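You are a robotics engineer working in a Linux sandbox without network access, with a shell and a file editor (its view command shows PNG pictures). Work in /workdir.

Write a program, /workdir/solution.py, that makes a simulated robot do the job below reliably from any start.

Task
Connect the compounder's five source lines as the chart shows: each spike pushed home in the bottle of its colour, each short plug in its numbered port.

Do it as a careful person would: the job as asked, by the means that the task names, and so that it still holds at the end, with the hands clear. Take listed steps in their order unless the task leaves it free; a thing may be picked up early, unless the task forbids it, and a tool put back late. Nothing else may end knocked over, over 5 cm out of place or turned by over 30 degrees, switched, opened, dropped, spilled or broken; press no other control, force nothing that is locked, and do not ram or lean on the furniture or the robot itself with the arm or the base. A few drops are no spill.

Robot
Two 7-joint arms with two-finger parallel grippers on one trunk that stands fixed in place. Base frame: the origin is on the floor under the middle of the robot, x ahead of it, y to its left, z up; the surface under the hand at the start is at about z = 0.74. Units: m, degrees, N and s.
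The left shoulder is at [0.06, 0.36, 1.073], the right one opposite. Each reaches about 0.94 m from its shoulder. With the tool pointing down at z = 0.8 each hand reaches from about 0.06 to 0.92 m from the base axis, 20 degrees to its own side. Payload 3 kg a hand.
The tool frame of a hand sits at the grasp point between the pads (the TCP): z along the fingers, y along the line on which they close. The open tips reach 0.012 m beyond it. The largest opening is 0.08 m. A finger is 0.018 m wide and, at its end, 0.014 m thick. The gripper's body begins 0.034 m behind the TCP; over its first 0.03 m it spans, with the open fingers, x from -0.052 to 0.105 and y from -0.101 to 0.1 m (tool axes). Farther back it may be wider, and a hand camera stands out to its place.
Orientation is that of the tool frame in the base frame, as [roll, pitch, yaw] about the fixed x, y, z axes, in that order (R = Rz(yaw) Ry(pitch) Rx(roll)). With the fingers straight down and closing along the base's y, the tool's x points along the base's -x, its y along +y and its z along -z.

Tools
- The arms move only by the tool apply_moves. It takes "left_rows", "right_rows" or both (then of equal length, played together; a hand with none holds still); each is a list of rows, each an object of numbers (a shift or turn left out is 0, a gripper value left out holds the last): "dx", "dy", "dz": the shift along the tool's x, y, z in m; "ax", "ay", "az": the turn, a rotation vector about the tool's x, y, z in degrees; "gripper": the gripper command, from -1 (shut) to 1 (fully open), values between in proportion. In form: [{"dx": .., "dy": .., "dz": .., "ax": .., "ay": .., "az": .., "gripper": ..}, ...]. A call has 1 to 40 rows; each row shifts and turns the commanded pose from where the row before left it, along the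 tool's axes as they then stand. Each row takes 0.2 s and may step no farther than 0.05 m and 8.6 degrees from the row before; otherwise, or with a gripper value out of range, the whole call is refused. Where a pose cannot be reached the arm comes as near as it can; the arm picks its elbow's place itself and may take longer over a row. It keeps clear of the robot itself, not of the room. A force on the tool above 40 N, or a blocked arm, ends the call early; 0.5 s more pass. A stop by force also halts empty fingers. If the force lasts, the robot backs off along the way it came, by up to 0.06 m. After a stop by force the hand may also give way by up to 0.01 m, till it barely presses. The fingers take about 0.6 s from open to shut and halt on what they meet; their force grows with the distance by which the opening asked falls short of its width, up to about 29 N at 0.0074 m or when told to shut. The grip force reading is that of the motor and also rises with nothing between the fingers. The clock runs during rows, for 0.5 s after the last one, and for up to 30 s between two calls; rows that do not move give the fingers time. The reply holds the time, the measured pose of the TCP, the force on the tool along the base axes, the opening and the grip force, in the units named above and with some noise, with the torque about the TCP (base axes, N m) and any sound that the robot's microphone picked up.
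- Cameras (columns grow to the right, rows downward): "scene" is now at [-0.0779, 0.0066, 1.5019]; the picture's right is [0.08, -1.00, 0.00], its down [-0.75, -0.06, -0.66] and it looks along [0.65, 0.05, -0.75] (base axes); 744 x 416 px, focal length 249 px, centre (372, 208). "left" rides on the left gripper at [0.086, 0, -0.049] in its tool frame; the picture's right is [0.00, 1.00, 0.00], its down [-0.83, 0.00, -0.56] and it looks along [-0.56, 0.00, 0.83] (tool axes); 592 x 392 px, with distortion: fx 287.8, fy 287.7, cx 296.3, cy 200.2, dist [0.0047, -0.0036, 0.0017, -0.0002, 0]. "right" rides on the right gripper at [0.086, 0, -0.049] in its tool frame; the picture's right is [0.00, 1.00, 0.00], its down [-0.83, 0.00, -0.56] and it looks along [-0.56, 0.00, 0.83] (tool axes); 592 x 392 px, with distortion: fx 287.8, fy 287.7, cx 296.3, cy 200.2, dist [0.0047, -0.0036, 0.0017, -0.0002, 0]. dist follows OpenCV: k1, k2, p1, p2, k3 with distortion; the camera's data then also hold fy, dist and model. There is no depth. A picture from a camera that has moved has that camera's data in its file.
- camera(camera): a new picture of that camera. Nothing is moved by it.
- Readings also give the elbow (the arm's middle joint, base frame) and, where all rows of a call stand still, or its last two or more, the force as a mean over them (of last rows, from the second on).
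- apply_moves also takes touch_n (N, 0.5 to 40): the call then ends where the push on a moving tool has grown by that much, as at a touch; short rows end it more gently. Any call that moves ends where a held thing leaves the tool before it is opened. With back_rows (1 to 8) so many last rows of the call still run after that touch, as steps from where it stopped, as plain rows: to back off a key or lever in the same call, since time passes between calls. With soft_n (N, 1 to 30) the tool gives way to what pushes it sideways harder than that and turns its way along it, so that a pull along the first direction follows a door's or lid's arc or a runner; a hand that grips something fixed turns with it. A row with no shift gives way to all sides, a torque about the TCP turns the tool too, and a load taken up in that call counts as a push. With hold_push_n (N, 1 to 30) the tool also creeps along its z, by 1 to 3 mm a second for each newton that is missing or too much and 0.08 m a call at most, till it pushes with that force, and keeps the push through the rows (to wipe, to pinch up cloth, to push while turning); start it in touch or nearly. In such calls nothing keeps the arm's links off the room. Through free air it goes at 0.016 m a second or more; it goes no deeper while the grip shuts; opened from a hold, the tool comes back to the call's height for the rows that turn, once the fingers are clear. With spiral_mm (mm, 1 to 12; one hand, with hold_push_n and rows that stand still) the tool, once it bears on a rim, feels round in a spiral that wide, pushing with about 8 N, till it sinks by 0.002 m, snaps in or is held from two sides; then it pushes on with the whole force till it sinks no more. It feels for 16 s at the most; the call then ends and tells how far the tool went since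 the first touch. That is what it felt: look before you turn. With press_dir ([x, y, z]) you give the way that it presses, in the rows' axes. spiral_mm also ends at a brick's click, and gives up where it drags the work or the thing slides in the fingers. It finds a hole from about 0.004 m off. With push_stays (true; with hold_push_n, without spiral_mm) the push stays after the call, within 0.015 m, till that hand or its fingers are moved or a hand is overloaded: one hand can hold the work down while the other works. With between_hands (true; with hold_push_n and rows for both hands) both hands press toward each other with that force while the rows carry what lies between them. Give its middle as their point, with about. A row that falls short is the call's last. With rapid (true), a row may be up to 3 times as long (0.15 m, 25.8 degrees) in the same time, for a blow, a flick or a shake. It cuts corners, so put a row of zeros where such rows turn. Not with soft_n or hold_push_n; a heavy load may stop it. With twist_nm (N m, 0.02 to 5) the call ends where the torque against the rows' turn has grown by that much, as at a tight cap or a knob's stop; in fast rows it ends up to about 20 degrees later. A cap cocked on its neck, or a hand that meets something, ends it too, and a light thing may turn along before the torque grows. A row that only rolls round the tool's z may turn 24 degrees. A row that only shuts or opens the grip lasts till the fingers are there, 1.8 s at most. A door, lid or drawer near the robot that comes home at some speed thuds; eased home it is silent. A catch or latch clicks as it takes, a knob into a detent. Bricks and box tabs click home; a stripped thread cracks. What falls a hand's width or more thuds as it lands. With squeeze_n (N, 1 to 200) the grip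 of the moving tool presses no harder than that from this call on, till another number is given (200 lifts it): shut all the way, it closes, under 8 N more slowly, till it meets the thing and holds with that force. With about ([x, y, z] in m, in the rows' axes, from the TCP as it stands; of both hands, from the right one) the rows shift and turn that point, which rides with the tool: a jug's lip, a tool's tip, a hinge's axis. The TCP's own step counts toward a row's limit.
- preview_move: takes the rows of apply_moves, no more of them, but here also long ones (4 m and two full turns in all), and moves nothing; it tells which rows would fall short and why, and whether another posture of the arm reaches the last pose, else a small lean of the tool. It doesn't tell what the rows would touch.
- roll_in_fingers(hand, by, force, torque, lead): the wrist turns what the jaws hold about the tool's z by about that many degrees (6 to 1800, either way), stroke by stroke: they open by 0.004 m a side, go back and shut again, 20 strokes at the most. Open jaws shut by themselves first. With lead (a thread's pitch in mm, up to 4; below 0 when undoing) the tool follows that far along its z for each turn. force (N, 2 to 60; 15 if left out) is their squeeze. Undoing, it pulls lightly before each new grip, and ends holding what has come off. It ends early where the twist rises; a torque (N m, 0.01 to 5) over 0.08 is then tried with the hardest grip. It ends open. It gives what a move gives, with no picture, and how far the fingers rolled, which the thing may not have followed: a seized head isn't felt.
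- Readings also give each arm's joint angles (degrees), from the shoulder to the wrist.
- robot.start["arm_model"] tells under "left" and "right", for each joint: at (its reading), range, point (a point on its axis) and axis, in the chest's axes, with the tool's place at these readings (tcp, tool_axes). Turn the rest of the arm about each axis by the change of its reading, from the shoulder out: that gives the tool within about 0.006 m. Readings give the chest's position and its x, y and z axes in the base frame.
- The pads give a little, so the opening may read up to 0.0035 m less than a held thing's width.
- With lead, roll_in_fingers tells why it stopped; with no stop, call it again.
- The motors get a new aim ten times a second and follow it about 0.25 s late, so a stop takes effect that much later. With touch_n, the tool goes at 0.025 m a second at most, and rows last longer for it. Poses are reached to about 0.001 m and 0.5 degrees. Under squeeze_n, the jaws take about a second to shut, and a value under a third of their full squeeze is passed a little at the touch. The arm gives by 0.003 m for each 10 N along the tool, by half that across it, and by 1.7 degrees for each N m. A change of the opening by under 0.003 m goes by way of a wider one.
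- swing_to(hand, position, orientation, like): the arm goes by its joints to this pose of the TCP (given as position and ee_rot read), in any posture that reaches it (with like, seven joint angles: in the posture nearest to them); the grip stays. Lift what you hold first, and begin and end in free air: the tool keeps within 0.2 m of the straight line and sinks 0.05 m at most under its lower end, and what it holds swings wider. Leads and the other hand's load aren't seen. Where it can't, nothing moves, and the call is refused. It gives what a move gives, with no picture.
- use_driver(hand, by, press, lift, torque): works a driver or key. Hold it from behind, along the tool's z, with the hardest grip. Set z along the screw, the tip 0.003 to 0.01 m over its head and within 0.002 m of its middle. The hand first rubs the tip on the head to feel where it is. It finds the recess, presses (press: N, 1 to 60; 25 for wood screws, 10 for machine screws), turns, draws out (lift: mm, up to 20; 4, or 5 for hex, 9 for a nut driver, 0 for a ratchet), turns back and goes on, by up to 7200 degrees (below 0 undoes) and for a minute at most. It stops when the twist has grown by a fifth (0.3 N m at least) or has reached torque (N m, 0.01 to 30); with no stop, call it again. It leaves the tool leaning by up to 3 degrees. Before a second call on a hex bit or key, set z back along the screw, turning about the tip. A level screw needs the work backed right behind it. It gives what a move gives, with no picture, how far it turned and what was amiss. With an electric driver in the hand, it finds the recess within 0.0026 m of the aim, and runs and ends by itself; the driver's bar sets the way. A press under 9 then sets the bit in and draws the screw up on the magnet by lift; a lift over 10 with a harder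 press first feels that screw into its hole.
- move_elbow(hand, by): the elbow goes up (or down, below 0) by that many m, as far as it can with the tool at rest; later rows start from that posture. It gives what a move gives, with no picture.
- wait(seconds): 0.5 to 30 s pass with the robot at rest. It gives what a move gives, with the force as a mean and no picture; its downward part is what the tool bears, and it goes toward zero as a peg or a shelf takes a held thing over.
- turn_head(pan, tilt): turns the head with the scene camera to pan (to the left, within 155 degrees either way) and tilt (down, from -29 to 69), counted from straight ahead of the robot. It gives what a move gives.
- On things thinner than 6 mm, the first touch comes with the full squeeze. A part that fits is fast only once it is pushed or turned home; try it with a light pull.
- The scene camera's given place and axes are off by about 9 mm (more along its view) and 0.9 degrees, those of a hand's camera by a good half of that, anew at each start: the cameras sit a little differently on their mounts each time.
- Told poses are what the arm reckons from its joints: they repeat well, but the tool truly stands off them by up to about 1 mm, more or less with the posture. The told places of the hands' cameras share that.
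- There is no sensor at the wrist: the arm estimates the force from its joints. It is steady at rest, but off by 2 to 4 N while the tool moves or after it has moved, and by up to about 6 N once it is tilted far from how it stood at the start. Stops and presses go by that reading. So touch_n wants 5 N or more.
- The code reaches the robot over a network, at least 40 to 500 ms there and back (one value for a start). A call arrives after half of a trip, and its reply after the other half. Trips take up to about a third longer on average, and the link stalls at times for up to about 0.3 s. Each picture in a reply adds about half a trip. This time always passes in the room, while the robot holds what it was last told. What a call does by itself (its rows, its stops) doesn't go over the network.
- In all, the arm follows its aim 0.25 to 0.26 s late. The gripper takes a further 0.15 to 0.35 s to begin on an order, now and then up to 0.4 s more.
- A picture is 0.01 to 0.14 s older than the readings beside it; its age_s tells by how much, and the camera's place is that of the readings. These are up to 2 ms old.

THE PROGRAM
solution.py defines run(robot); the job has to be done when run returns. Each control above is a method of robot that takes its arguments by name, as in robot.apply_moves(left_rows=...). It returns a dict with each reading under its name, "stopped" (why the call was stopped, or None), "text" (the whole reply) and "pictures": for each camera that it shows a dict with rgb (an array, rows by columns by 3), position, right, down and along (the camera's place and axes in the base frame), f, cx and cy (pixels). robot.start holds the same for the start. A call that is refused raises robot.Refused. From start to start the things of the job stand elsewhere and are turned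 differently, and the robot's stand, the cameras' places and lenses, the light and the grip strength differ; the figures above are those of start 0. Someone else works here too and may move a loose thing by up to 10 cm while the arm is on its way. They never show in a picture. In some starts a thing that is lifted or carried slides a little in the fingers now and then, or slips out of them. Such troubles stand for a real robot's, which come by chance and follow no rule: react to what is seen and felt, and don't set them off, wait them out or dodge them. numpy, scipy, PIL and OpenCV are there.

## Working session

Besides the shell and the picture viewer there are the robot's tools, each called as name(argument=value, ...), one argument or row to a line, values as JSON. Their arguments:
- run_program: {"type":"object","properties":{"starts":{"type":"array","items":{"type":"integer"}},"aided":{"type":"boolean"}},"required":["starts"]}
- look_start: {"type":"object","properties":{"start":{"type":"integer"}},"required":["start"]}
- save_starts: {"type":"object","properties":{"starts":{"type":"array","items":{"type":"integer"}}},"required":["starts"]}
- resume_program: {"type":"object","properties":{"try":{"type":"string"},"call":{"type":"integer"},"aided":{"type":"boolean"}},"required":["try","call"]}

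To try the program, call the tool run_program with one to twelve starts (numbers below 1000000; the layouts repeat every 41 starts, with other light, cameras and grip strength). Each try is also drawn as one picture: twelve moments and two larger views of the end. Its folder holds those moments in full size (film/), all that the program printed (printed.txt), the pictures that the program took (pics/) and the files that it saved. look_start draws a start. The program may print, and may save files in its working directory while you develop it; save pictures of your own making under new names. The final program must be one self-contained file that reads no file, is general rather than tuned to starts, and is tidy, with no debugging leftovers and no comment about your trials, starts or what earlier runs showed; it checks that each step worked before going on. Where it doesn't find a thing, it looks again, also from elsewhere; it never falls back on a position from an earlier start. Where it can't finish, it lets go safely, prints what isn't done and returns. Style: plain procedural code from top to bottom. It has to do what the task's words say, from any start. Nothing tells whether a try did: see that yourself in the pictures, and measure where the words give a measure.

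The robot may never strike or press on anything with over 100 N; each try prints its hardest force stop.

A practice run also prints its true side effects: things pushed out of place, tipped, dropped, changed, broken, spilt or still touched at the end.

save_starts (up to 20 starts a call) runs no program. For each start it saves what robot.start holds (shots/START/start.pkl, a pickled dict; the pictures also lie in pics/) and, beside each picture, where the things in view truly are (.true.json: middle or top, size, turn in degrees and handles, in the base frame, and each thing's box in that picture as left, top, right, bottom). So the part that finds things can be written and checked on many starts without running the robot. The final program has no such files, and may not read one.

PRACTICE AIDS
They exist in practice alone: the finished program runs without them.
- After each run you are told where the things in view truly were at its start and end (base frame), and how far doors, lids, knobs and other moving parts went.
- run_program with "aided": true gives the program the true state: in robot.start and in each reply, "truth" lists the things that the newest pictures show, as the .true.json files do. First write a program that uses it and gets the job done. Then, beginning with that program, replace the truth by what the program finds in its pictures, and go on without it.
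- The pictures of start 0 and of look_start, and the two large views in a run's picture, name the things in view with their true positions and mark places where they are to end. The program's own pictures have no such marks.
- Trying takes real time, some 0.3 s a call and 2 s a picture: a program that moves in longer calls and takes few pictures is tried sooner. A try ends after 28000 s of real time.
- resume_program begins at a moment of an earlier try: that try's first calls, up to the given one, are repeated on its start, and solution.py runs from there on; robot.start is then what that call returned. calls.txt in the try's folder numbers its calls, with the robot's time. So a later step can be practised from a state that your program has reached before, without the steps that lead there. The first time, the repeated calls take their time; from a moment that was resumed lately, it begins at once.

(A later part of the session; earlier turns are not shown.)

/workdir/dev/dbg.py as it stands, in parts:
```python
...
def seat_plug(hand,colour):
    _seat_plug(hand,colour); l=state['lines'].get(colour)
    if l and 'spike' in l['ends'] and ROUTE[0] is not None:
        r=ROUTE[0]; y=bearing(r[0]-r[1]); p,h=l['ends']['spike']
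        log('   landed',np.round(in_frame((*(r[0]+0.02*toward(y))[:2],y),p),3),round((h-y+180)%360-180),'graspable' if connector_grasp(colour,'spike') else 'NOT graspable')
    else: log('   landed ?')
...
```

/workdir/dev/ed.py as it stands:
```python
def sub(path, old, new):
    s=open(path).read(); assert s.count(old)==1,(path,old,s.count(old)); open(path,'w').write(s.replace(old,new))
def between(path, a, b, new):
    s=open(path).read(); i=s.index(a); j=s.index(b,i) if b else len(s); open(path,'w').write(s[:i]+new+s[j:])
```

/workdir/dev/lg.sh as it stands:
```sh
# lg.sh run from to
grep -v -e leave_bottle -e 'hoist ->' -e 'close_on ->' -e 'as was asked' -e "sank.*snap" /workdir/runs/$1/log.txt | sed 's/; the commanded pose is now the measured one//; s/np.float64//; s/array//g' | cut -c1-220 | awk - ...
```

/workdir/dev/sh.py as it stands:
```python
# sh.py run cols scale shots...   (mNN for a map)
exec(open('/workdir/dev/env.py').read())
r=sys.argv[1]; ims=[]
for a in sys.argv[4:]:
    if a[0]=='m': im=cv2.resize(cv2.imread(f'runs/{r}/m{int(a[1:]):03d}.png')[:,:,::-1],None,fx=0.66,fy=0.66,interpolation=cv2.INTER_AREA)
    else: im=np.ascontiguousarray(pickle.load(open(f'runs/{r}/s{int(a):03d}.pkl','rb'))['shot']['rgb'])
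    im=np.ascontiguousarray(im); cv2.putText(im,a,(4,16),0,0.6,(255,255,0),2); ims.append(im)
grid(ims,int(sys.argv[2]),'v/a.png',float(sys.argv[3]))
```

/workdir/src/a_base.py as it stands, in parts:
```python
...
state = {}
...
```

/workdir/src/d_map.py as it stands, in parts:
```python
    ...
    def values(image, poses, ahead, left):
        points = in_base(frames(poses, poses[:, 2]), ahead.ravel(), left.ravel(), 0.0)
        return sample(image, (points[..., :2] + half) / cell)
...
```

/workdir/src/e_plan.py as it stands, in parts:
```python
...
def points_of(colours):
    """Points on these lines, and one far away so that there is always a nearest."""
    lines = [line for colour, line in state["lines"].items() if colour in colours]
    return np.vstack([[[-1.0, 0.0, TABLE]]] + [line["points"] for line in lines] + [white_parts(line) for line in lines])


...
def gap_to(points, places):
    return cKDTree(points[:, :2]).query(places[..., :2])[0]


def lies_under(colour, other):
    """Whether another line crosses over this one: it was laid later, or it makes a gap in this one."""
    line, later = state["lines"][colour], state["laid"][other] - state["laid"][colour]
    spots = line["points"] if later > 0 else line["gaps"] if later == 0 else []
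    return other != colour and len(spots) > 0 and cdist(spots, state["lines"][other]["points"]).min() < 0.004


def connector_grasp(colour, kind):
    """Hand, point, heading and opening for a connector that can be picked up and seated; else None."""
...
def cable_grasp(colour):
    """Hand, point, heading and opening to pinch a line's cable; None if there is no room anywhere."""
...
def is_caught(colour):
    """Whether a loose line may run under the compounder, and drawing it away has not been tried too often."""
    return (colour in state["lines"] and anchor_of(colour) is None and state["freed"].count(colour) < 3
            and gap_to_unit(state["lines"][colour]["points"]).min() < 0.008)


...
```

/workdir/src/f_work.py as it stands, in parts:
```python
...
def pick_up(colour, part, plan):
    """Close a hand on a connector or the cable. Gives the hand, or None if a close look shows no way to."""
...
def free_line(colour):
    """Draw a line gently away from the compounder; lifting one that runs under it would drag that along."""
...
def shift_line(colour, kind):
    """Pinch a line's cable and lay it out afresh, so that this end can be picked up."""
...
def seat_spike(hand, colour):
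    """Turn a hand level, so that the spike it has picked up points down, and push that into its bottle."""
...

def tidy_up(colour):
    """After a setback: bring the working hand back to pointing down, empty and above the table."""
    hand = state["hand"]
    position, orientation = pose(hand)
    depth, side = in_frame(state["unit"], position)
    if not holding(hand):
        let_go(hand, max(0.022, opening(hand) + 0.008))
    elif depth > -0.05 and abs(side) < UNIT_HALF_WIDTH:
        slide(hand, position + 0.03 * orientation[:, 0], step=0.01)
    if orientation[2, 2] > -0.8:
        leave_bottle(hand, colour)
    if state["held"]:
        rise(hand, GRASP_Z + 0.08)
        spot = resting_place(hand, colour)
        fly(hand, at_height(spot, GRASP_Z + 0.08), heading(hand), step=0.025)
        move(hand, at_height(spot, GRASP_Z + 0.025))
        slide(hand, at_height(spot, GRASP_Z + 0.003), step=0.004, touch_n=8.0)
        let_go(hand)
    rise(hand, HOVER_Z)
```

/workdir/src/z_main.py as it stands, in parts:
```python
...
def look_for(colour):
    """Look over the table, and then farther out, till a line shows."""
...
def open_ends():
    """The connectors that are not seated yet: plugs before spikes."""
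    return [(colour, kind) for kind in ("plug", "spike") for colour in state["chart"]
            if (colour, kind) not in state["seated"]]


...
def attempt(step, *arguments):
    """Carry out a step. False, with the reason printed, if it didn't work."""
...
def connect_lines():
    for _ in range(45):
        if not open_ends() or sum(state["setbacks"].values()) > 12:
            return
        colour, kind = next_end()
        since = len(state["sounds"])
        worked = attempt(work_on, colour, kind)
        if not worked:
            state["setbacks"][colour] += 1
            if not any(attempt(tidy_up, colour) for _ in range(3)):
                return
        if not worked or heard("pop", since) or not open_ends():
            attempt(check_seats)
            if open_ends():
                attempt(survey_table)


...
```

run_program(
  starts=[1,17,16,3],
  aided=true,
)

```text
start 1: the program ran to its end; ended at 905 s after 410 calls; force stops 1, the hardest at 40 N; side effects: none; picture: runs/026_start1/film.png
truly, at the start (base frame, m): red source line middle [0.511, -0.294, 0.743]; red line spike middle [0.642, -0.31, 0.747], turned -107.0 degrees; red line plug middle [0.627, -0.351, 0.746], turned -107.0 degrees; yellow source line middle [0.668, 0.277, 0.743]; yellow line spike middle [0.796, 0.305, 0.747], turned -88.0 degrees; yellow line plug middle [0.795, 0.261, 0.746], turned -88.0 degrees; blue source line middle [0.697, -0.281, 0.743]; blue line spike middle [0.814, -0.335, 0.747], turned -125.0 degrees; blue line plug middle [0.79, -0.371, 0.746], turned -125.0 degrees; green source line middle [0.624, -0.199, 0.744]; green line spike middle [0.755, -0.22, 0.747], turned -109.0 degrees; green line plug middle [0.735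, -0.26, 0.747], turned -108.0 degrees; purple source line middle [0.523, 0.17, 0.743]; purple line spike middle [0.652, 0.196, 0.747], turned -89.0 degrees; purple line plug middle [0.65, 0.152, 0.746], turned -89.0 degrees; potassium bottle middle [0.722, 0.088, 0.814], turned -92.0 degrees
truly, at the end (base frame, m): red source line middle [0.619, 0.04, 0.853]; red line spike middle [0.722, 0.089, 0.872], turned 89.0 degrees; red line plug middle [0.587, -0.022, 0.771], turned -92.0 degrees; yellow source line middle [0.616, 0.11, 0.887]; yellow line spike middle [0.721, 0.031, 0.872], turned -61.0 degrees; yellow line plug middle [0.589, 0.092, 0.772], turned 88.0 degrees; blue source line middle [0.644, -0.07, 0.839]; blue line spike middle [0.72, -0.026, 0.872], turned 117.0 degrees; blue line plug middle [0.584, -0.136, 0.772], turned -92.0 degrees; green source line middle [0.62, -0.034, 0.834]; green line spike middle [0.719, -0.083, 0.872], turned -88.0 degrees; green line plug middle [0.588, 0.035, 0.771], turned -91.0 degrees; purple source line middle [0.642, -0.101, 0.843]; purple line spike middle [0.717, -0.14, 0.872], turned -93.0 degrees; purple line plug middle [0.586, -0.079, 0.771], turned 89.0 degrees; pump rotor middle [0.455, -0.742, 0.759], turned -70.0 degrees

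start 17: the program ran to its end; ended at 1043 s after 527 calls; force stops 1, the hardest at 40 N; side effects: none; picture: runs/026_start17/film.png
truly, at the start (base frame, m): red source line middle [0.525, -0.377, 0.743]; red line spike middle [0.665, -0.364, 0.747], turned -91.0 degrees; red line plug middle [0.641, -0.403, 0.746], turned -86.0 degrees; yellow source line middle [0.539, 0.146, 0.743]; yellow line spike middle [0.661, 0.195, 0.747], turned -78.0 degrees; yellow line plug middle [0.668, 0.151, 0.746], turned -78.0 degrees; blue source line middle [0.513, -0.43, 0.744]; blue line spike middle [0.628, -0.475, 0.747], turned -123.0 degrees; blue line plug middle [0.624, -0.505, 0.746], turned -119.0 degrees; green source line middle [0.657, -0.262, 0.743]; green line spike middle [0.787, -0.282, 0.747], turned -109.0 degrees; green line plug middle [0.771, -0.323, 0.746], turned -109.0 degrees; purple source line middle [0.648, 0.105, 0.743]; purple line spike middle [0.758, 0.176, 0.747], turned -67.0 degrees; purple line plug middle [0.773, 0.135, 0.746], turned -67.0 degrees; nutrition compounder middle [0.696, -0.071, 0.771], turned -104.0 degrees
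truly, at the end (base frame, m): red source line middle [0.678, 0.005, 0.843]; red line spike middle [0.766, 0.029, 0.872], turned 97.0 degrees; red line plug middle [0.61, -0.05, 0.771], turned -104.0 degrees; yellow source line middle [0.668, -0.022, 0.835]; yellow line spike middle [0.752, -0.027, 0.872], turned 75.0 degrees; yellow line plug middle [0.637, 0.061, 0.771], turned -104.0 degrees; blue source line middle [0.663, -0.081, 0.833]; blue line spike middle [0.738, -0.082, 0.872], turned -87.0 degrees; blue line plug middle [0.583, -0.161, 0.771], turned 76.0 degrees; green source line middle [0.667, -0.083, 0.842]; green line spike middle [0.725, -0.137, 0.872], turned 50.0 degrees; green line plug middle [0.622, 0.006, 0.772], turned 76.0 degrees; purple source line middle [0.613, -0.199, 0.84]; purple line spike middle [0.711, -0.193, 0.872], turned -79.0 degrees; purple line plug middle [0.596, -0.105, 0.771], turned -104.0 degrees; pump roller middle [0.365, -0.738, 0.75], turned 90.0 degrees
Setback: the purple plug did not go in.
Setback: the green line cannot be taken where it lies.

start 16: the program ran to its end; ended at 793 s after 400 calls; force stops 1, the hardest at 40 N; side effects: none; picture: runs/026_start16/film.png
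truly, at the start (base frame, m): red source line middle [0.751, -0.179, 0.743]; red line spike middle [0.881, -0.159, 0.747], turned -91.0 degrees; red line plug middle [0.878, -0.203, 0.746], turned -91.0 degrees; yellow source line middle [0.596, 0.447, 0.743]; yellow line spike middle [0.727, 0.447, 0.747], turned -100.0 degrees; yellow line plug middle [0.717, 0.404, 0.746], turned -100.0 degrees; blue source line middle [0.643, -0.252, 0.743]; blue line spike middle [0.774, -0.239, 0.747], turned -94.0 degrees; blue line plug middle [0.768, -0.283, 0.746], turned -94.0 degrees; green source line middle [0.732, -0.05, 0.743]; green line spike middle [0.863, -0.078, 0.747], turned -125.0 degrees; green line plug middle [0.836, -0.112, 0.746], turned -125.0 degrees; purple source line middle [0.609, 0.376, 0.743]; purple line spike middle [0.739, 0.358, 0.747], turned -108.0 degrees; purple line plug middle [0.723, 0.317, 0.746], turned -108.0 degrees; potassium bottle middle [0.783, 0.243, 0.814], turned -94.0 degrees
truly, at the end (base frame, m): red source line middle [0.709, 0.224, 0.834]; red line spike middle [0.783, 0.243, 0.872], turned -83.0 degrees; red line plug middle [0.642, 0.14, 0.772], turned 85.0 degrees; yellow source line middle [0.69, 0.28, 0.867]; yellow line spike middle [0.779, 0.186, 0.872], turned 93.0 degrees; yellow line plug middle [0.651, 0.253, 0.771], turned -95.0 degrees; blue source line middle [0.692, 0.118, 0.835]; blue line spike middle [0.774, 0.13, 0.872], turned -91.0 degrees; blue line plug middle [0.633, 0.026, 0.772], turned 85.0 degrees; green source line middle [0.718, 0.174, 0.845]; green line spike middle [0.77, 0.073, 0.872], turned 104.0 degrees; green line plug middle [0.646, 0.197, 0.772], turned 86.0 degrees;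 purple source line middle [0.681, 0.004, 0.833]; purple line spike middle [0.765, 0.016, 0.872], turned 85.0 degrees; purple line plug middle [0.638, 0.083, 0.772], turned -94.0 degrees; pump drive middle [0.465, -0.74, 0.811], turned -90.0 degrees

start 3: the program ran to its end; ended at 757 s after 370 calls; force stops 0; side effects: none; picture: runs/026_start3/film.png
truly, at the start (base frame, m): red source line middle [0.774, -0.314, 0.745]; red line spike middle [0.898, -0.269, 0.747], turned -82.0 degrees; red line plug middle [0.902, -0.313, 0.746], turned -82.0 degrees; yellow source line middle [0.62, 0.343, 0.743]; yellow line spike middle [0.748, 0.312, 0.747], turned -113.0 degrees; yellow line plug middle [0.728, 0.273, 0.746], turned -113.0 degrees; blue source line middle [0.763, -0.455, 0.743]; blue line spike middle [0.871, -0.38, 0.747], turned -65.0 degrees; blue line plug middle [0.887, -0.421, 0.746], turned -65.0 degrees; green source line middle [0.69, -0.306, 0.743]; green line spike middle [0.796, -0.228, 0.747], turned -64.0 degrees; green line plug middle [0.813, -0.269, 0.746], turned -64.0 degrees; purple source line middle [0.641, 0.177, 0.743]; purple line spike middle [0.763, 0.225, 0.747], turned -78.0 degrees; purple line plug middle [0.77, 0.182, 0.746], turned -78.0 degrees; potassium bottle middle [0.764, 0.093, 0.814], turned -94.0 degrees
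truly, at the end (base frame, m): red source line middle [0.686, 0.074, 0.834]; red line spike middle [0.764, 0.093, 0.872], turned -89.0 degrees; red line plug middle [0.624, -0.012, 0.772], turned 86.0 degrees; yellow source line middle [0.668, 0.024, 0.844]; yellow line spike middle [0.76, 0.036, 0.872], turned 84.0 degrees; yellow line plug middle [0.632, 0.102, 0.772], turned -94.0 degrees; blue source line middle [0.692, -0.104, 0.841]; blue line spike middle [0.757, -0.02, 0.872], turned 84.0 degrees; blue line plug middle [0.616, -0.126, 0.772], turned -94.0 degrees; green source line middle [0.681, -0.009, 0.84]; green line spike middle [0.75, -0.077, 0.872], turned 90.0 degrees; green line plug middle [0.628, 0.045, 0.772], turned -93.0 degrees; purple source line middle [0.685, -0.052, 0.842]; purple line spike middle [0.749, -0.134, 0.872], turned -92.0 degrees; purple line plug middle [0.62, -0.069, 0.772], turned 86.0 degrees; pump roller middle [0.415, -0.75, 0.75], turned 90.0 degrees
```

View /workdir/runs/026_start17/film.png

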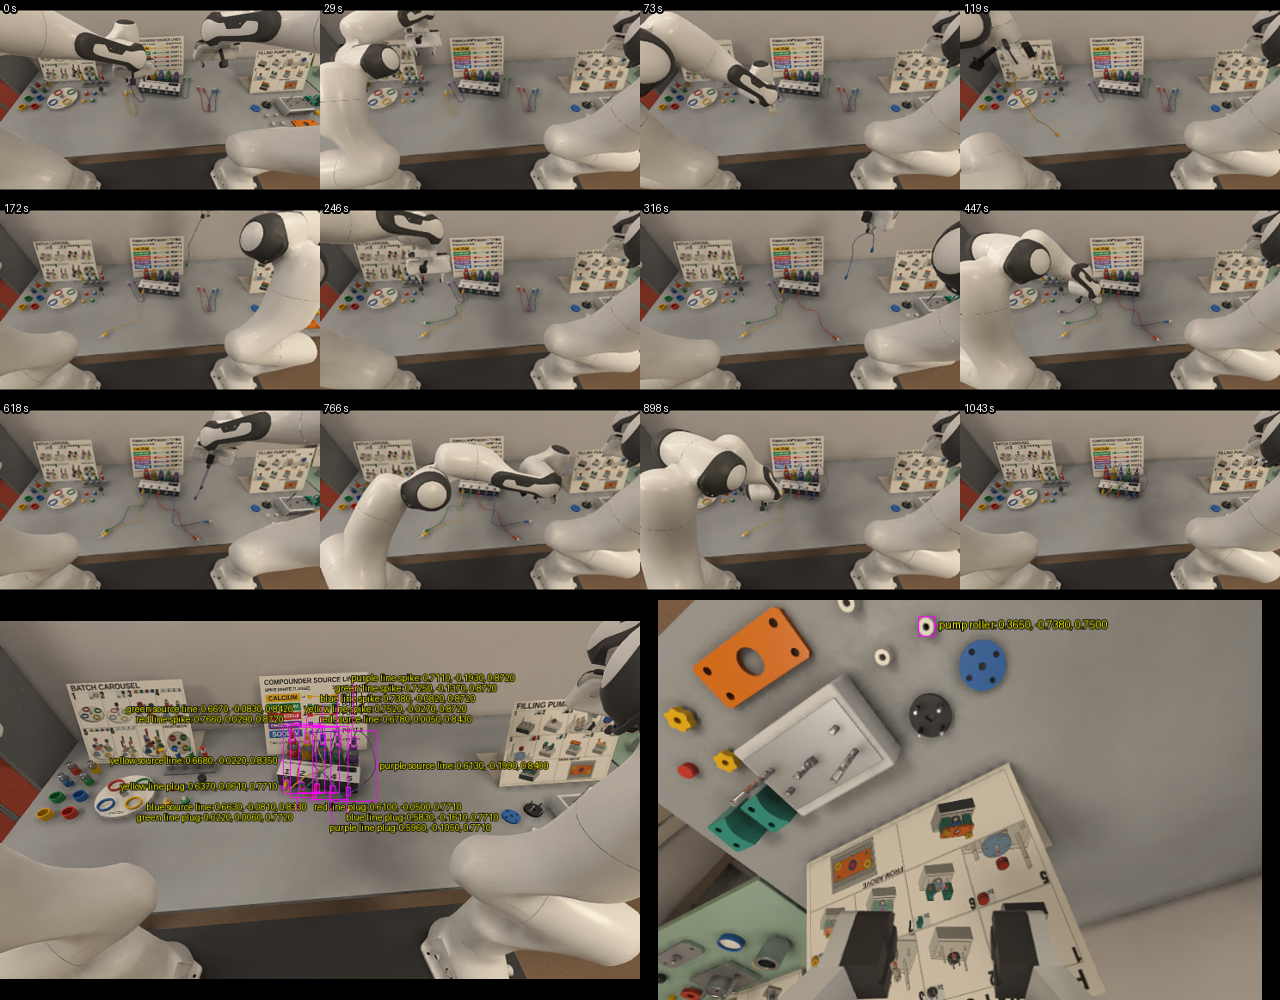

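```bash
cd /workdir && sh dev/lg.sh 026_start17 | cut -c1-200
```

```text
[5]    elbow left [ -5.  -4. -39. 118.  -3.  65. -13.] 1
(1) (2) (3) (4) (5) (6) (7) (8) (9) (10) (11) (12) (13) (14) (15) [60] work_on yellow plug
[60] shift_line yellow plug
(16) [72]    grasp left [0.4507 0.1216] 300 0.022 
[82]    closed 0.0032 0.7539
[82]    cable_route -> (([0.445 , 0.1287, 1.0653]), ([ 0.3324, -0.0664,  0.77  ]), (-30.0))
(17) [98] work_on yellow plug
(18) [103]    grasp left [0.4737 0.0739] 62 0.023 err -2.2 -0.3 2 z 0.746 tilt 90
[109]    closed 0.0137 0.7539
[109]    route [0.3147 0.282  1.22  ] 301.0 spike at [0.3042 0.299 ]
(19) [126]    depth 5.8 [([-8.1, -0.6,  7.4])] 0.0137
[134]    pushed yellow plug [-0.0011  0.0018 -0.0005] ['heard: snap'] 5
(20) (21) [141]    landed [-0.018 -0.008] 3 graspable
[141] work_on green plug
[141] shift_line green plug
[147]    elbow left [ 11.  -5. -55. 118.  -5.  65. -12.] 1
(22) [158]    grasp right [ 0.7161 -0.3053] 135 0.026 
[167]    closed 0.003 0.753
[167]    cable_route -> (([ 0.3783, -0.2298,  1.2354]), ([0.4469, 0.1595, 0.77  ]), (170.0))
(23) (24) [198] work_on green plug
[206]    elbow left [ -9.  -2.  35. 139.   2.  43.  31.] 2
(25) [211]    grasp left [0.4977 0.151 ] 8 0.023 err 0.4 -2.2 0 z 0.747 tilt 91
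[217]    closed 0.0137 0.7545
[217]    route [0.4265 0.2875 1.22  ] 271.0 spike at [0.426  0.3075]
(26) [234]    depth 7.3 [([-6.9,  0.2,  7.7])] 0.0137
[242]    pushed green plug [-0.0022  0.0017 -0.0006] ['heard: snap'] 5
(27) [246]    landed [-0.021  0.027] -1 graspable
[246] work_on red plug
(28) [256]    grasp right [ 0.6328 -0.4035] 4 0.023 err -1.2 0.0 -0 z 0.746 tilt 90
[262]    closed 0.0136 0.7536
[262]    route [ 0.3137 -0.2366  1.22  ] 421.0 spike at [ 0.3039 -0.2541]
(29) [278]    depth 5.3 [([-8. , -0.1,  6.1])] 0.0136
[288]    pushed red plug [-0.0008  0.0015 -0.0006] ['heard: snap'] 7
(30) (31) [296]    landed [ 0.013 -0.05 ] -17 graspable
[296] work_on blue plug
[296] shift_line blue plug
(32) [302]    grasp right [ 0.5563 -0.3834] 105 0.022 
[311]    closed 0.0029 0.7534
[311]    cable_route -> (([ 0.6877, -0.5064,  1.2233]), ([ 0.394, -0.26 ,  0.77 ]), (410.0))
(33) [332] work_on blue plug
(34) [336]    grasp right [ 0.5739 -0.3969] -54 0.023 err 0.7 -1.7 -0 z 0.747 tilt 92
[342]    closed 0.0137 0.7549
[342]    route [ 0.3181 -0.3364  1.22  ] 436.0 spike at [ 0.3132 -0.3558]
(35) [360]    depth 7.8 [([-5.7,  0.1,  7.9])] 0.0133
[368]    pushed blue plug [-0.0022  0.0012 -0.0023] ['heard: snap'] 5
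(36) (37) [375]    landed [-0.029  0.037] 20 graspable
[375] work_on purple plug
[375] free_line purple
(38) (39) [394]    grasp left [0.7077 0.1524] 240 0.033 
[403]    closed 0.0031 0.754
[403]    freeing_goal -> [0.4215 0.3246 0.784 ]
(40) (41) [427] check_seats
(42) [431]    housing 0.99 [-0.7 -0.8] 0.5
[431] work_on purple plug
[431] free_line purple
[433]    elbow left [-25.  13.  48. 125. -13.  47. -14.] 2
(43) [437]    grasp left [0.5711 0.1455] 315 0.022 
[446]    closed 0.003 0.754
[446]    freeing_goal -> [0.6441 0.254  0.784 ]
(44) [455] check_seats
(45) [458]    housing 0.99 [-0.7 -1.5] 0.5
[458] work_on purple plug
[458] free_line purple
(46) [461]    grasp left [0.5811 0.1593] 300 0.022 
[470]    closed 0.003 0.754
[470]    freeing_goal -> [0.6179 0.2558 0.784 ]
(47) [481] check_seats
(48) [484]    housing 0.99 [-0.7 -2.3] 0.5
[484] work_on purple plug
[484] shift_line purple plug
(49) [488]    grasp left [0.5874 0.2388] 300 0.022 
[497]    closed 0.0029 0.754
[497]    cable_route -> (([0.545 , 0.2687, 1.0628]), ([0.4336, 0.0757, 0.77  ]), (-30.0))
(50) [513] work_on purple plug
(51) [518]    grasp left [0.5708 0.1988] 74 0.023 err -1.5 -0.3 0 z 0.746 tilt 90
[525]    closed 0.0138 0.7542
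[525]    route [0.2965 0.115  1.22  ] 286.0 spike at [0.2909 0.1342]
(52) [542]    depth 7.3 [([-7.2, -0.2,  9.7])] 0.0136
[556]    ! row 3 (left hand): it sank and bears again, or is held from two sides [] [ 0.586  -0.1041  0.7764] [-1.4, 1.8, 0.6]
[561]   FAIL in work_on Setback the purple plug did not go in [ 0.5905 -0.1053  0.773 ] [38.3 52.8  3.6 82.4 -3.5 48.4 31.3] 0.0124
[561]   SETBACK in g ('purple', 'plug')
[561] tidy_up purple
[571] check_seats
(53) [572]    housing 0.99 [0. 0.] 0.5
[572] survey_table
(54) (55) [584]    elbow left [ -8.  -4. -36. 118.  -2.  65. -14.] 1
(56) (57) [594] work_on purple plug
[594] shift_line purple plug
(58) [602]    grasp right [ 0.319 -0.073] 120 0.022 
[610]    closed 0.0029 0.7528
[610]    cable_route -> (([ 0.505 , -0.3113,  1.067 ]), ([ 0.3915, -0.508 ,  0.77  ]), (150.0))
(59) (60) [636] work_on purple plug
(61) [642]    grasp right [ 0.5227 -0.3864] 64 0.023 err -0.2 0.1 0 z 0.747 tilt 91
[648]    closed 0.0137 0.7533
[648]    route [ 0.4736 -0.4113  1.22  ] 451.0 spike at [ 0.4739 -0.4313]
(62) [663]    depth 6.5 [([-7.6, -0.4,  6.9])] 0.0137
[671]    pushed purple plug [ 0.0001  0.0004 -0.0005] ['heard: snap'] 5
(63) [676]    landed [ 0.013 -0.018] -50 NOT graspable
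[676] work_on purple spike
[676] shift_line purple spike
(64) [682]    grasp right [ 0.4957 -0.3975] 75 0.022 
[691]    closed 0.003 0.7531
[691]    cable_route -> (([ 0.5017, -0.3898,  0.9002]), ([ 0.4913, -0.3306,  0.77  ]), (460.0))
(65) [703] work_on purple spike
(66) [708]    grasp right [ 0.5275 -0.382 ] -32 0.025 err 0.1 -1.0 -0 z 0.747 tilt 90
[714]    closed 0.0155 0.7533
(67) [718]    housing 0.82 [-0.7 -1.5] 0.5
(68) [726]    depth 4.5 [([-12.3,  -0.4,   4.9])] 0.0155
[735]    pushed purple spike [-0.0012 -0.0014  0.0011] ['heard: snap'] 6
(69) [751] work_on blue spike
[757]    elbow right [-14.  -3. -30. 118.  -2.  65. -14.] 1
[766]    elbow left [ 45.  52.  36.  65. -29.  72.  -7.] 2
(70) [771]    grasp left [ 0.3564 -0.3408] -86 0.025 err 2.8 -1.1 0 z 0.747 tilt 90
[777]    closed 0.0158 0.7542
(71) [781]    housing 0.87 [-1.5 -0.8] 0.0
(72) [789]    depth 5.5 [([-11.7,  -0.2,   4.2])] 0.0149
[798]    pushed blue spike [-0.0018  0.0001  0.0016] ['heard: snap'] 5
(73) [813] work_on red spike
[819]    elbow left [ 32.  28.  44. 106. -23.  55. -50.] 2
(74) [823]    grasp left [ 0.2544 -0.242 ] -136 0.025 err 2.8 1.3 0 z 0.747 tilt 90
[830]    closed 0.0156 0.7531
(75) [835]    housing 0.96 [ 0.  -0.7] 0.5
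(76) [843]    depth 5.3 [([-11.6,  -0.1,   4.2])] 0.0154
[852]    pushed red spike [-0.0019  0.0004  0.0012] ['heard: snap'] 5
(77) [869] work_on green spike
[869] shift_line green spike
(78) [879]    grasp left [0.4125 0.1931] 165 0.022 
[885]    ! row 3 (left hand): the force on the tool passed its limit at 40 N (the readings are from a [] [0.4132 0.1927 0.7528] [-0.4, 0.7, 0.8]
[887]    closed 0.0028 0.754
[887]    cable_route -> (([0.65  , 0.18  , 0.9626]), ([0.5274, 0.18  , 0.77  ]), (0.0))
(79) (80) [905] work_on green spike
[905] shift_line green spike
(81) [909]   FAIL in shift_line Setback the green line cannot be taken where it lies [0.3337 0.1081 0.8654] [ 58.5  -4.3 -16.6 161.2  -3.2  23.1  74.8] 0.0223
[909]   SETBACK in g ('green', 'spike')
[909] tidy_up green
[912] check_seats
(82) [914]    housing 0.98 [-0.7 -1.5] 0.5
[914] survey_table
(83) (84) [925]    elbow left [ 20.  -7. -63. 117.  -7.  66. -10.] 1
(85) (86) [934] work_on green spike
(87) [940]    grasp right [0.4758 0.2182] 30 0.025 err 0.4 0.3 0 z 0.748 tilt 90
[946]    closed 0.0146 0.7534
(88) [949]    housing 0.94 [-0.7 -0.8] 0.5
(89) [957]    depth 4.5 [([-11.9,  -0.8,   4.8])] 0.0145
[966]    pushed green spike [-0.0013 -0.0014  0.0016] ['heard: snap'] 5
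(90) [981] work_on yellow spike
[986]    elbow right [ 38.  39.  38.  88. -25.  62. -42.] 2
(91) [990]    grasp right [0.325  0.2861] 124 0.025 err -0.2 1.4 0 z 0.747 tilt 90
[996]    closed 0.0158 0.7534
(92) [1002]    housing 0.91 [ 0.  -0.7] 0.5
[1002]    elbow right [ 74.  20. -32. 114.   2.  43.  57.] 3
(93) [1012]    depth 6.3 [([-12.2,   0.3,   7.6])] 0.0157
[1022]    pushed yellow spike [-0.0007 -0.0014 -0.0005] ['heard: snap'] 6
[1035] check_seats
(94) [1036]    housing 0.94 [ 0.  -0.7] 0.5
[1041]    elbow right [-10.  -4. -35. 118.  -2.  66. -13.] 1
```

```bash
cd /workdir && for s in 1 16 3; do echo == $s; sh dev/lg.sh 026_start$s | grep -v -e elbow -e ' route ' -e closed -e cable_route | cut -c1-150; done
```

```text
== 1
(9) (10) (11) (12) (13) (14) (15) [69] work_on yellow plug
(16) [82] shift_line yellow plug
(17) [93]    grasp left [0.5763 0.2751] 285 0.022 
(18) [122] work_on yellow plug
(19) [137]    grasp right [0.3703 0.2616] 178 0.023 err 0.7 -0.8 0 z 0.747 tilt 91
(20) [161]    depth 7.0 [([-7.2, -0.7,  7.6])] 0.0135
[170]    pushed yellow plug [-0.0005 -0.0009 -0.0003] ['heard: snap'] 5
(21) (22) [178]    landed [-0.017  0.025] 6 graspable
[178] work_on red plug
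(23) [184]    grasp right [ 0.6196 -0.3479] -18 0.023 err -0.9 0.7 -0 z 0.746 tilt 90
(24) [208]    depth 6.8 [([-8. , -0.5,  6.7])] 0.0135
[217]    pushed red plug [-0.001  -0.0012 -0.001 ] ['heard: snap'] 5
(25) (26) [225]    landed [ 0.013 -0.022] -8 graspable
[225] work_on purple plug
[225] shift_line purple plug
(27) [236]    grasp left [0.4317 0.167 ] 285 0.022 
(28) (29) [267] work_on purple plug
(30) [275]    grasp left [0.4273 0.2044] -160 0.023 err -0.4 -2.0 0 z 0.747 tilt 91
(31) [299]    depth 11.0 [([-7.1, -0.3, 11.3])] 0.012
[308]    pushed purple plug [-0.0019 -0.0018 -0.0011] ['heard: snap'] 5
(32) (33) [316]    landed [ 0.005 -0.013] -2 graspable
[316] work_on blue plug
[316] shift_line blue plug
(34) [329]    grasp right [ 0.6454 -0.2761] 120 0.024 
(35) (36) [361] work_on blue plug
(37) [367]    grasp right [ 0.4601 -0.4413] -72 0.023 err -2.2 -0.1 -0 z 0.746 tilt 90
(38) [393]    depth 6.5 [([-9. ,  0.1,  7.8])] 0.0135
[402]    pushed blue plug [ 0.0011 -0.001  -0.001 ] ['heard: snap'] 6
(39) [407]    landed [-0.013 -0.051] -2 NOT graspable
[407] work_on green plug
[407] free_line green
(40) [414]    grasp right [ 0.6932 -0.2416] 120 0.036 
[423]    ! row 1 (right hand): the force on the tool passed its limit at 40 N (the readings are from  [] [ 0.6935 -0.2413  0.7526] [1.2, -3.3, 1.9]
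[425]    freeing_goal -> [ 0.5164 -0.3805  0.784 ]
(41) [445] check_seats
(42) [448]    housing 0.99 [ 0.7 -0. ] 0.0
[448] work_on green plug
[448] free_line green
(43) [454]    grasp right [ 0.5268 -0.3205] 90 0.022 
[464]    freeing_goal -> [ 0.5776 -0.4221  0.784 ]
(44) [477] check_seats
(45) [481]    housing 0.99 [ 0.7 -0. ] 0.0
[481] work_on green plug
(46) [486]    grasp right [ 0.5889 -0.5011] -78 0.023 err -1.2 -0.3 -0 z 0.746 tilt 90
(47) [512]    depth 6.5 [([-8.2,  0.1,  6.5])] 0.0135
[521]    pushed green plug [ 0.0006 -0.0008 -0.0004] ['heard: snap'] 5
(48) (49) [531]    landed [0.007 0.004] -33 graspable
[531] work_on green spike
(50) [543]    grasp left [ 0.2767 -0.1192] -122 0.025 err -0.5 -0.8 2 z 0.748 tilt 86
(51) [556]    housing 0.99 [0. 0.] 0.0
(52) [565]    depth 6.3 [([-14.4,  -0.3,   5. ])] 0.0153
[574]    pushed green spike [0.0013 0.0018 0.0014] ['heard: snap'] 6
(53) [590] work_on purple spike
(54) [610]    grasp right [0.3089 0.2114] 118 0.025 err 0.9 -0.2 -0 z 0.747 tilt 90
(55) [623]    housing 0.90 [0. 0.] 0.0
(56) [632]    depth 8.3 [([-11.8,   0.5,   7.2])] 0.0156
[642]    pushed purple spike [-0.0021  0.0013  0.0025] ['heard: snap'] 6
(57) [659] work_on red spike
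(58) [679]    grasp left [ 0.31  -0.294] -114 0.025 err -1.8 -1.1 -0 z 0.747 tilt 90
(59) [691]    housing 0.97 [0. 0.] 0.0
(60) [700]    depth 6.8 [([-15.1,  -0. ,   6. ])] 0.0156
[710]    pushed red spike [0.0014 0.0011 0.0003] ['heard: snap'] 6
(61) [726] work_on yellow spike
(62) [736]    grasp left [ 0.3306 -0.1155] -100 0.025 err -1.5 -1.1 0 z 0.747 tilt 90
(63) [747]    housing 0.96 [0. 0.] 0.0
(64) [756]    depth 2.5 [([-14.3,   0.1,   1.7])] 0.0141
[777]    pushed yellow spike [0.0014 0.0031 0.0053] ['heard: snap'] 16
(65) [793] work_on blue spike
[793] shift_line blue spike
(66) [807]    grasp right [ 0.425 -0.335] 30 0.022 
(67) (68) [836] work_on blue spike
(69) [849]    grasp left [ 0.3737 -0.1565] -150 0.025 err -1.4 -1.8 0 z 0.747 tilt 90
(70) [862]    housing 0.84 [0.8 0. ] 0.0
(71) [870]    depth 7.0 [([-14.4,   0.1,   5.8])] 0.0138
[880]    pushed blue spike [0.0009 0.0012 0.0022] ['heard: snap'] 5
[894] check_seats
(72) [896]    housing 0.96 [0. 0.] 0.0
== 16
(9) (10) (11) (12) (13) (14) (15) [56] work_on yellow plug
(16) [69]    grasp left [0.7089 0.4036] -10 0.023 err -0.9 -1.7 0 z 0.746 tilt 90
(17) [90]    depth 7.0 [([-7.2,  0.1,  7. ])] 0.0135
[100]    pushed yellow plug [-0.0007  0.0018 -0.0009] ['heard: snap'] 7
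(18) (19) [107]    landed [-0.028 -0.004] -6 graspable
[107] work_on red plug
[107] shift_line red plug
(20) [117]    grasp right [ 0.6596 -0.188 ] 105 0.022 
(21) (22) [145] work_on red plug
(23) [154]    grasp right [ 0.459  -0.2006] -176 0.023 err 2.1 1.0 0 z 0.747 tilt 90
(24) [177]    depth 8.0 [([-5.9, -0.4,  8.3])] 0.0135
[184]    pushed red plug [-0.0018  0.0006 -0.0001] ['heard: snap'] 5
(25) (26) [192]    landed [-0.006  0.049] 12 graspable
[192] work_on purple plug
[192] shift_line purple plug
(27) [203]    grasp left [0.5204 0.396 ] 90 0.022 
(28) (29) [231] work_on purple plug
(30) [237]    grasp left [0.4965 0.4378] -80 0.023 err 0.8 -1.5 -0 z 0.746 tilt 90
(31) [258]    depth 7.0 [([-7.1,  0.2,  6.3])] 0.0135
[268]    pushed purple plug [-0.0014  0.002  -0.0001] ['heard: snap'] 7
(32) (33) [284]    landed [-0.012 -0.019] 18 graspable
[284] work_on blue plug
[284] shift_line blue plug
(34) [297]    grasp right [ 0.555 -0.246] 270 0.022 
(35) [323] work_on blue plug
(36) [333]    grasp right [ 0.5781 -0.2879] -178 0.023 err 0.9 0.2 -0 z 0.747 tilt 91
(37) [356]    depth 7.5 [([-6. , -0.2,  7.7])] 0.0135
[364]    pushed blue plug [-0.0015  0.0005 -0.0002] ['heard: snap'] 5
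(38) (39) [370]    landed [-0.034 -0.012] 2 graspable
[370] work_on green plug
[370] free_line green
(40) [380]    grasp right [ 0.795 -0.087] 120 0.031 
[387]    ! row 1 (right hand): the force on the tool passed its limit at 40 N (the readings are from  [] [ 0.7956 -0.0861  0.7524] [-4.3, -3.1, 3.8]
[389]    freeing_goal -> [ 0.6361 -0.2788  0.784 ]
(41) (42) [411] check_seats
(43) [414]    housing 0.99 [ 0.8 -0.7] 0.0
[414] work_on green plug
[414] shift_line green plug
(44) [419]    grasp right [ 0.6011 -0.1075] 45 0.023 
(45) (46) [447] work_on green plug
(47) [467]    grasp left [ 0.5271 -0.2358] 156 0.023 err -0.1 1.1 -0 z 0.747 tilt 91
(48) [491]    depth 8.3 [([-6.1,  0.5,  7.5])] 0.0135
[499]    pushed green plug [-0.0022  0.0017  0.0003] ['heard: snap'] 5
(49) (50) [510]    landed [-0.012 -0.016] -13 graspable
[510] work_on green spike
(51) [521]    grasp left [0.5477 0.461 ] 56 0.025 err -1.1 -0.1 -2 z 0.748 tilt 90
(52) [531]    housing 0.98 [0.8 0. ] 0.0
(53) [538]    depth 5.5 [([-13.4,   0.5,   5.5])] 0.0149
[547]    pushed green spike [ 0.     -0.0015  0.0022] ['heard: snap'] 6
(54) [563] work_on blue spike
(55) [569]    grasp left [ 0.381  -0.2205] -108 0.025 err 2.1 -0.6 0 z 0.748 tilt 91
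(56) [580]    housing 0.88 [0.8 0. ] 0.0
(57) [587]    depth 8.3 [([-9.2,  0.3,  6.6])] 0.0155
[603]    pushed blue spike [-0.0038 -0.002   0.0035] ['heard: snap'] 13
(58) [618] work_on purple spike
(59) [638]    grasp right [0.3546 0.2492] 106 0.025 err 0.2 1.9 -0 z 0.747 tilt 90
(60) [649]    housing 0.85 [ 0.  -0.8] 0.0
(61) [657]    depth 6.3 [([-13.3,   0.1,   6.8])] 0.0155
[665]    pushed purple spike [-0.0013 -0.0005  0.0007] ['heard: snap'] 5
(62) [679] work_on red spike
(63) [695]    grasp left [ 0.3896 -0.077 ] -100 0.025 err 1.1 -1.4 0 z 0.747 tilt 90
(64) [705]    housing 0.93 [0. 0.] 0.0
(65) [713]    depth 7.3 [([-10.8,   1. ,   7. ])] 0.0155
[722]    pushed red spike [-0.0021 -0.0011  0.0015] ['heard: snap'] 6
(66) [737] work_on yellow spike
(67) [743]    grasp left [0.4354 0.5163] 94 0.025 err -0.6 0.6 0 z 0.747 tilt 90
(68) [753]    housing 0.92 [-0.   0.8] 0.0
(69) [762]    depth 7.0 [([-13.2,   1.2,   7. ])] 0.0155
[770]    pushed yellow spike [-0.002  -0.0021  0.0009] ['heard: snap'] 5
[784] check_seats
(70) [786]    housing 0.94 [0. 0.] 0.0
== 3
(9) (10) (11) (12) (13) (14) (15) [59] work_on yellow plug
(16) [72]    grasp left [0.7209 0.2742] -24 0.023 err -0.0 -1.7 -0 z 0.746 tilt 90
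(17) [95]    depth 7.0 [([-8.4,  0.6,  7.5])] 0.0135
[103]    pushed yellow plug [-0.0003  0.001  -0.0002] ['heard: snap'] 5
(18) (19) [112]    landed [0.003 0.001] 11 graspable
[112] work_on red plug
[112] shift_line red plug
(20) [124]    grasp right [ 0.7468 -0.3432] 30 0.022 
(21) (22) [158] work_on red plug
(23) [164]    grasp right [ 0.5073 -0.105 ] -28 0.023 err -0.3 -0.3 -0 z 0.747 tilt 90
(24) [188]    depth 6.8 [([-6. ,  0.4,  7.3])] 0.0135
[196]    pushed red plug [-0.0012  0.0005 -0.0003] ['heard: snap'] 5
(25) (26) [203]    landed [-0.029  0.021] 9 graspable
[203] work_on green plug
[203] shift_line green plug
(27) [210]    grasp right [ 0.6119 -0.3536] 135 0.022 
(28) (29) [241] work_on green plug
(30) [250]    grasp right [ 0.5967 -0.3963] 40 0.023 err -0.6 0.8 0 z 0.746 tilt 90
(31) [272]    depth 8.0 [([-7. , -0.6,  6.9])] 0.0135
[281]    pushed green plug [-0.0008  0.0004 -0.0003] ['heard: snap'] 5
(32) (33) [289]    landed [ 0.018 -0.033] -3 graspable
[289] work_on purple plug
[289] shift_line purple plug
(34) [304]    grasp left [0.5526 0.1528] 300 0.022 
(35) (36) [336] work_on purple plug
(37) [342]    grasp left [0.5851 0.2879] -80 0.023 err 0.6 -1.7 -0 z 0.747 tilt 90
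(38) [363]    depth 8.5 [([-6.8,  0.5,  8. ])] 0.0135
[372]    pushed purple plug [-0.0025  0.0008 -0.    ] ['heard: snap'] 6
(39) (40) [380]    landed [-0.    -0.014] -7 graspable
[380] work_on blue plug
[380] shift_line blue plug
(41) [392]    grasp right [ 0.6823 -0.492 ] 120 0.022 
(42) [421] work_on blue plug
(43) [425]    grasp right [ 0.6595 -0.502 ] 0 0.023 err -0.5 -0.1 0 z 0.746 tilt 90
(44) [448]    depth 6.3 [([-6.7,  0.1,  6.8])] 0.0135
[457]    pushed blue plug [-0.0007  0.0004 -0.0007] ['heard: snap'] 5
(45) (46) [466]    landed [-0.008 -0.014] 6 graspable
[466] work_on blue spike
(47) [472]    grasp right [ 0.4673 -0.4679] -88 0.025 err 0.8 -0.4 0 z 0.747 tilt 90
(48) [483]    housing 0.91 [0. 0.] 0.0
(49) [491]    depth 6.3 [([-11.9,  -0.2,   6.2])] 0.0156
[501]    pushed blue spike [-0.0015 -0.0006  0.0011] ['heard: snap'] 5
(50) [517] work_on purple spike
(51) [530]    grasp left [0.468  0.2905] 94 0.025 err -1.4 1.3 -0 z 0.748 tilt 91
(52) [542]    housing 0.87 [ 0.7 -0. ] 0.0
(53) [550]    depth 7.0 [([-13.9,  -0.5,   8. ])] 0.0153
[559]    pushed purple spike [ 0.0006 -0.001   0.0009] ['heard: snap'] 5
(54) [575] work_on green spike
(55) [584]    grasp left [ 0.4107 -0.2712] -98 0.025 err 1.2 -1.0 -0 z 0.747 tilt 90
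(56) [595]    housing 0.92 [ 0.7 -0. ] 0.0
(57) [603]    depth 8.5 [([-10.9,  -0.6,   6.5])] 0.0156
[611]    ! row 3 (left hand): it sank and bears again, or is held from two sides [] [ 0.7442 -0.0787  0.8847] [2.1, -2.0, -0.6]
[613]    !  ['heard: snap'] [ 0.7466 -0.0791  0.882 ] [-5.1, -0.4, 25.3]
[615]    pushed green spike [-0.0031  0.0003  0.0047] ['heard: snap'] 9
(58) [631] work_on red spike
(59) [640]    grasp left [ 0.3724 -0.2241] -100 0.025 err 1.1 -0.7 -0 z 0.747 tilt 90
(60) [652]    housing 0.85 [0. 0.] 0.0
(61) [660]    depth 8.0 [([-11.3,   0. ,   6.6])] 0.0156
[669]    pushed red spike [-0.0024 -0.0009  0.0014] ['heard: snap'] 6
(62) [685] work_on yellow spike
(63) [705]    grasp right [0.3433 0.3247] 114 0.025 err 0.4 1.8 0 z 0.747 tilt 90
(64) [717]    housing 0.90 [0.8 0.8] 0.0
(65) [725]    depth 6.3 [([-13.1,   0.7,   7. ])] 0.0153
[734]    pushed yellow spike [-0.0003  0.0001  0.0006] ['heard: snap'] 5
[748] check_seats
(66) [749]    housing 0.88 [0.8 0. ] 0.0
```

```bash
cd /workdir && python dev/sh.py 026_start17 3 0.7 52 77 m77 79 80 m80 81 m81 m86
```

```text
(no output)
```

View /workdir/v/a.png

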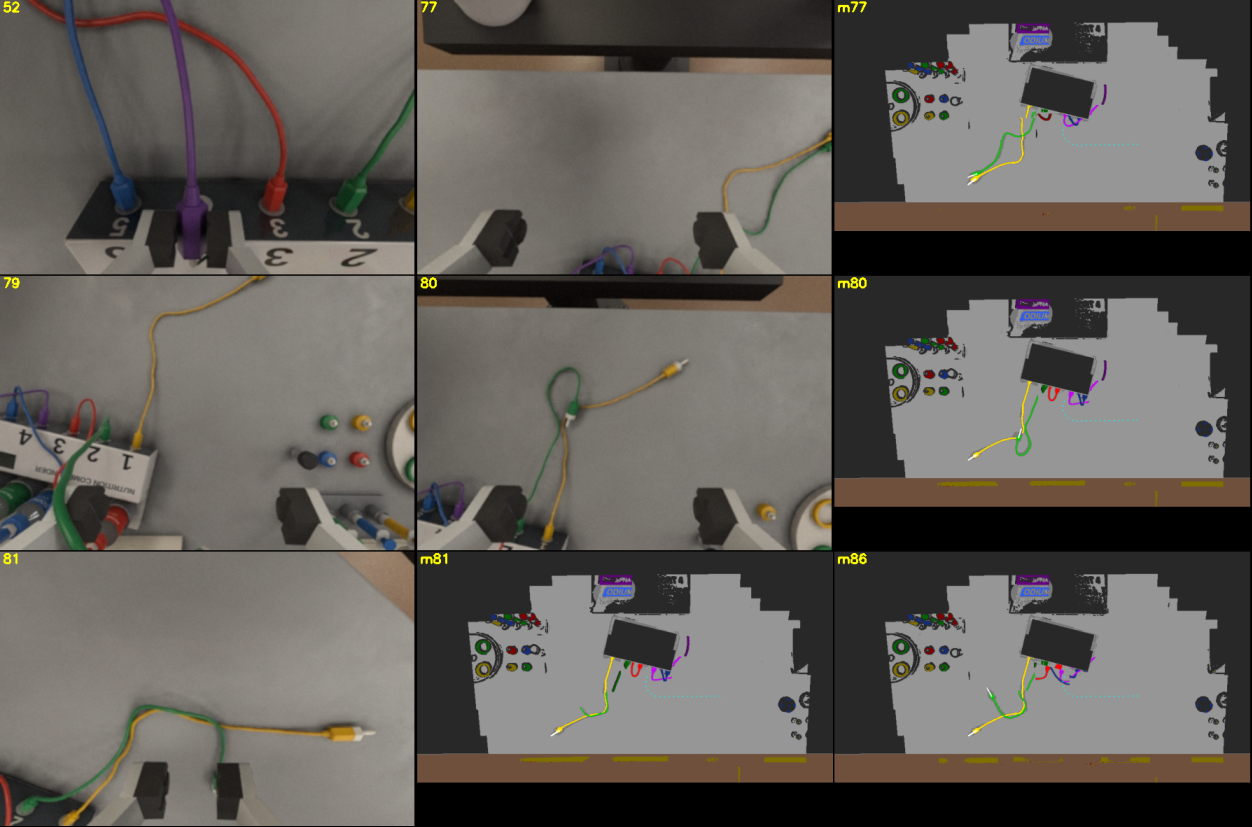

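```bash
cd /workdir && python - <<'E'
exec(open('/workdir/dev/ed.py').read())
between('src/z_main.py','def open_ends():','def attempt(step','''def open_ends():
    """The connectors that are not seated yet: plugs before spikes."""
    return [(colour, kind) for kind in ("plug", "spike") for colour in state["chart"]
            if (colour, kind) not in state["seated"]]


def first_ends():
    """For each line that is not connected yet, the kind of the end that is to be seated first."""
    return dict(reversed(open_ends()))


def next_end():
    """The end to work on: a plug if any will do, of a line that lies on top, is easy to pick up and was laid last."""
    ends = first_ends().items()

    def cost(end):
        colour, kind = end
        order = 12.0 * (kind == "spike") + 1.5 * state["setbacks"][colour] - 0.01 * state["laid"][colour]
        if colour not in state["lines"]:
            return order + 2.0 + state["setbacks"][colour]
        covered = any(lies_under(colour, other) for other in state["lines"] if (other, kind) in ends)
        awkward = 0.0 if connector_grasp(colour, kind) else 1.0 if cable_grasp(colour) else 5.0
        return order + 4.0 * is_caught(colour) + 3.0 * covered + awkward
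    return min(ends, key=cost)


def line_to_shift(colour):
    """This line; but if that leaves the fingers no room, the one that hems it in most."""
    if colour not in state["lines"] or cable_grasp(colour):
        return colour
    own = state["lines"][colour]["points"]
    closeness = {other: np.mean(gap_to(points_of([other]), own) < 0.03) for other in first_ends()
                 if other != colour and not is_caught(other) and cable_grasp(other)}
    return max(closeness, key=closeness.get) if any(closeness.values()) else colour


def work_on(colour, kind):
    """Seat a connector if it can be picked up as it lies; else see to it that it lies better."""
    if colour not in state["lines"]:
        look_for(colour)
    if is_caught(colour):
        free_line(colour)
    elif (hand := pick_up(colour, kind, lambda: connector_grasp(colour, kind))) is None:
        shifted = line_to_shift(colour)
        shift_line(shifted, first_ends()[shifted])
    elif kind == "plug":
        seat_plug(hand, colour)
    else:
        seat_spike(hand, colour)


''')
E
sed -n '/^def open_ends/,/^def attempt/p' src/z_main.py | head -70; cat dev/ed.py
```

```text
def open_ends():
    """The connectors that are not seated yet: plugs before spikes."""
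    return [(colour, kind) for kind in ("plug", "spike") for colour in state["chart"]
            if (colour, kind) not in state["seated"]]


def first_ends():
    """For each line that is not connected yet, the kind of the end that is to be seated first."""
    return dict(reversed(open_ends()))


def next_end():
    """The end to work on: a plug if any will do, of a line that lies on top, is easy to pick up and was laid last."""
    ends = first_ends().items()

    def cost(end):
        colour, kind = end
        order = 12.0 * (kind == "spike") + 1.5 * state["setbacks"][colour] - 0.01 * state["laid"][colour]
        if colour not in state["lines"]:
            return order + 2.0 + state["setbacks"][colour]
        covered = any(lies_under(colour, other) for other in state["lines"] if (other, kind) in ends)
        awkward = 0.0 if connector_grasp(colour, kind) else 1.0 if cable_grasp(colour) else 5.0
        return order + 4.0 * is_caught(colour) + 3.0 * covered + awkward
    return min(ends, key=cost)


def line_to_shift(colour):
    """This line; but if that leaves the fingers no room, the one that hems it in most."""
    if colour not in state["lines"] or cable_grasp(colour):
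        return colour
    own = state["lines"][colour]["points"]
    closeness = {other: np.mean(gap_to(points_of([other]), own) < 0.03) for other in first_ends()
                 if other != colour and not is_caught(other) and cable_grasp(other)}
    return max(closeness, key=closeness.get) if any(closeness.values()) else colour


def work_on(colour, kind):
    """Seat a connector if it can be picked up as it lies; else see to it that it lies better."""
    if colour not in state["lines"]:
        look_for(colour)
    if is_caught(colour):
        free_line(colour)
    elif (hand := pick_up(colour, kind, lambda: connector_grasp(colour, kind))) is None:
        shifted = line_to_shift(colour)
        shift_line(shifted, first_ends()[shifted])
    elif kind == "plug":
        seat_plug(hand, colour)
    else:
        seat_spike(hand, colour)


def attempt(step, *arguments):
def sub(path, old, new):
    s=open(path).read(); assert s.count(old)==1,(path,old,s.count(old)); open(path,'w').write(s.replace(old,new))
def between(path, a, b, new):
    s=open(path).read(); i=s.index(a); j=s.index(b,i) if b else len(s); open(path,'w').write(s[:i]+new+s[j:])
```

```bash
cd /workdir && python - <<'E'
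exec(open('/workdir/dev/ed.py').read())
sub('src/z_main.py','''    return dict(reversed(open_ends()))
''','''    return {colour: kind for colour in state["chart"] for kind in ("spike", "plug") if (colour, kind) in open_ends()}
''')
sub('src/z_main.py','attempt(tidy_up, colour)','attempt(tidy_up)')
sub('src/f_work.py','''def tidy_up(colour):
    """After a setback: bring the working hand back to pointing down, empty and above the table."""
    hand = state["hand"]
''','''def tidy_up():
    """After a setback: bring the working hand back to pointing down, empty and above the table."""
    hand, colour = state["hand"], max(state["laid"], key=state["laid"].get)
''')
E
grep -n 'laid' src/*.py | cut -c1-170; sh dev/build.sh; cp -r src dev/src_v3
```

```text
src/e_plan.py:89:    """Whether another line crosses over this one: it was laid later, or it makes a gap in this one."""
src/e_plan.py:90:    line, later = state["lines"][colour], state["laid"][other] - state["laid"][colour]
src/f_work.py:48:    state["laid"][colour] = max(state["laid"].values()) + 1
src/f_work.py:118:    """Look at where a line has been laid, and at where it came from."""
src/f_work.py:261:    hand, colour = state["hand"], max(state["laid"], key=state["laid"].get)
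src/z_main.py:11:                 laid=dict.fromkeys(HUES, 0), setbacks=dict.fromkeys(HUES, 0))
src/z_main.py:53:    """The end to work on: a plug if any will do, of a line that lies on top, is easy to pick up and was laid last."""
src/z_main.py:58:        order = 12.0 * (kind == "spike") + 1.5 * state["setbacks"][colour] - 0.01 * state["laid"][colour]
```

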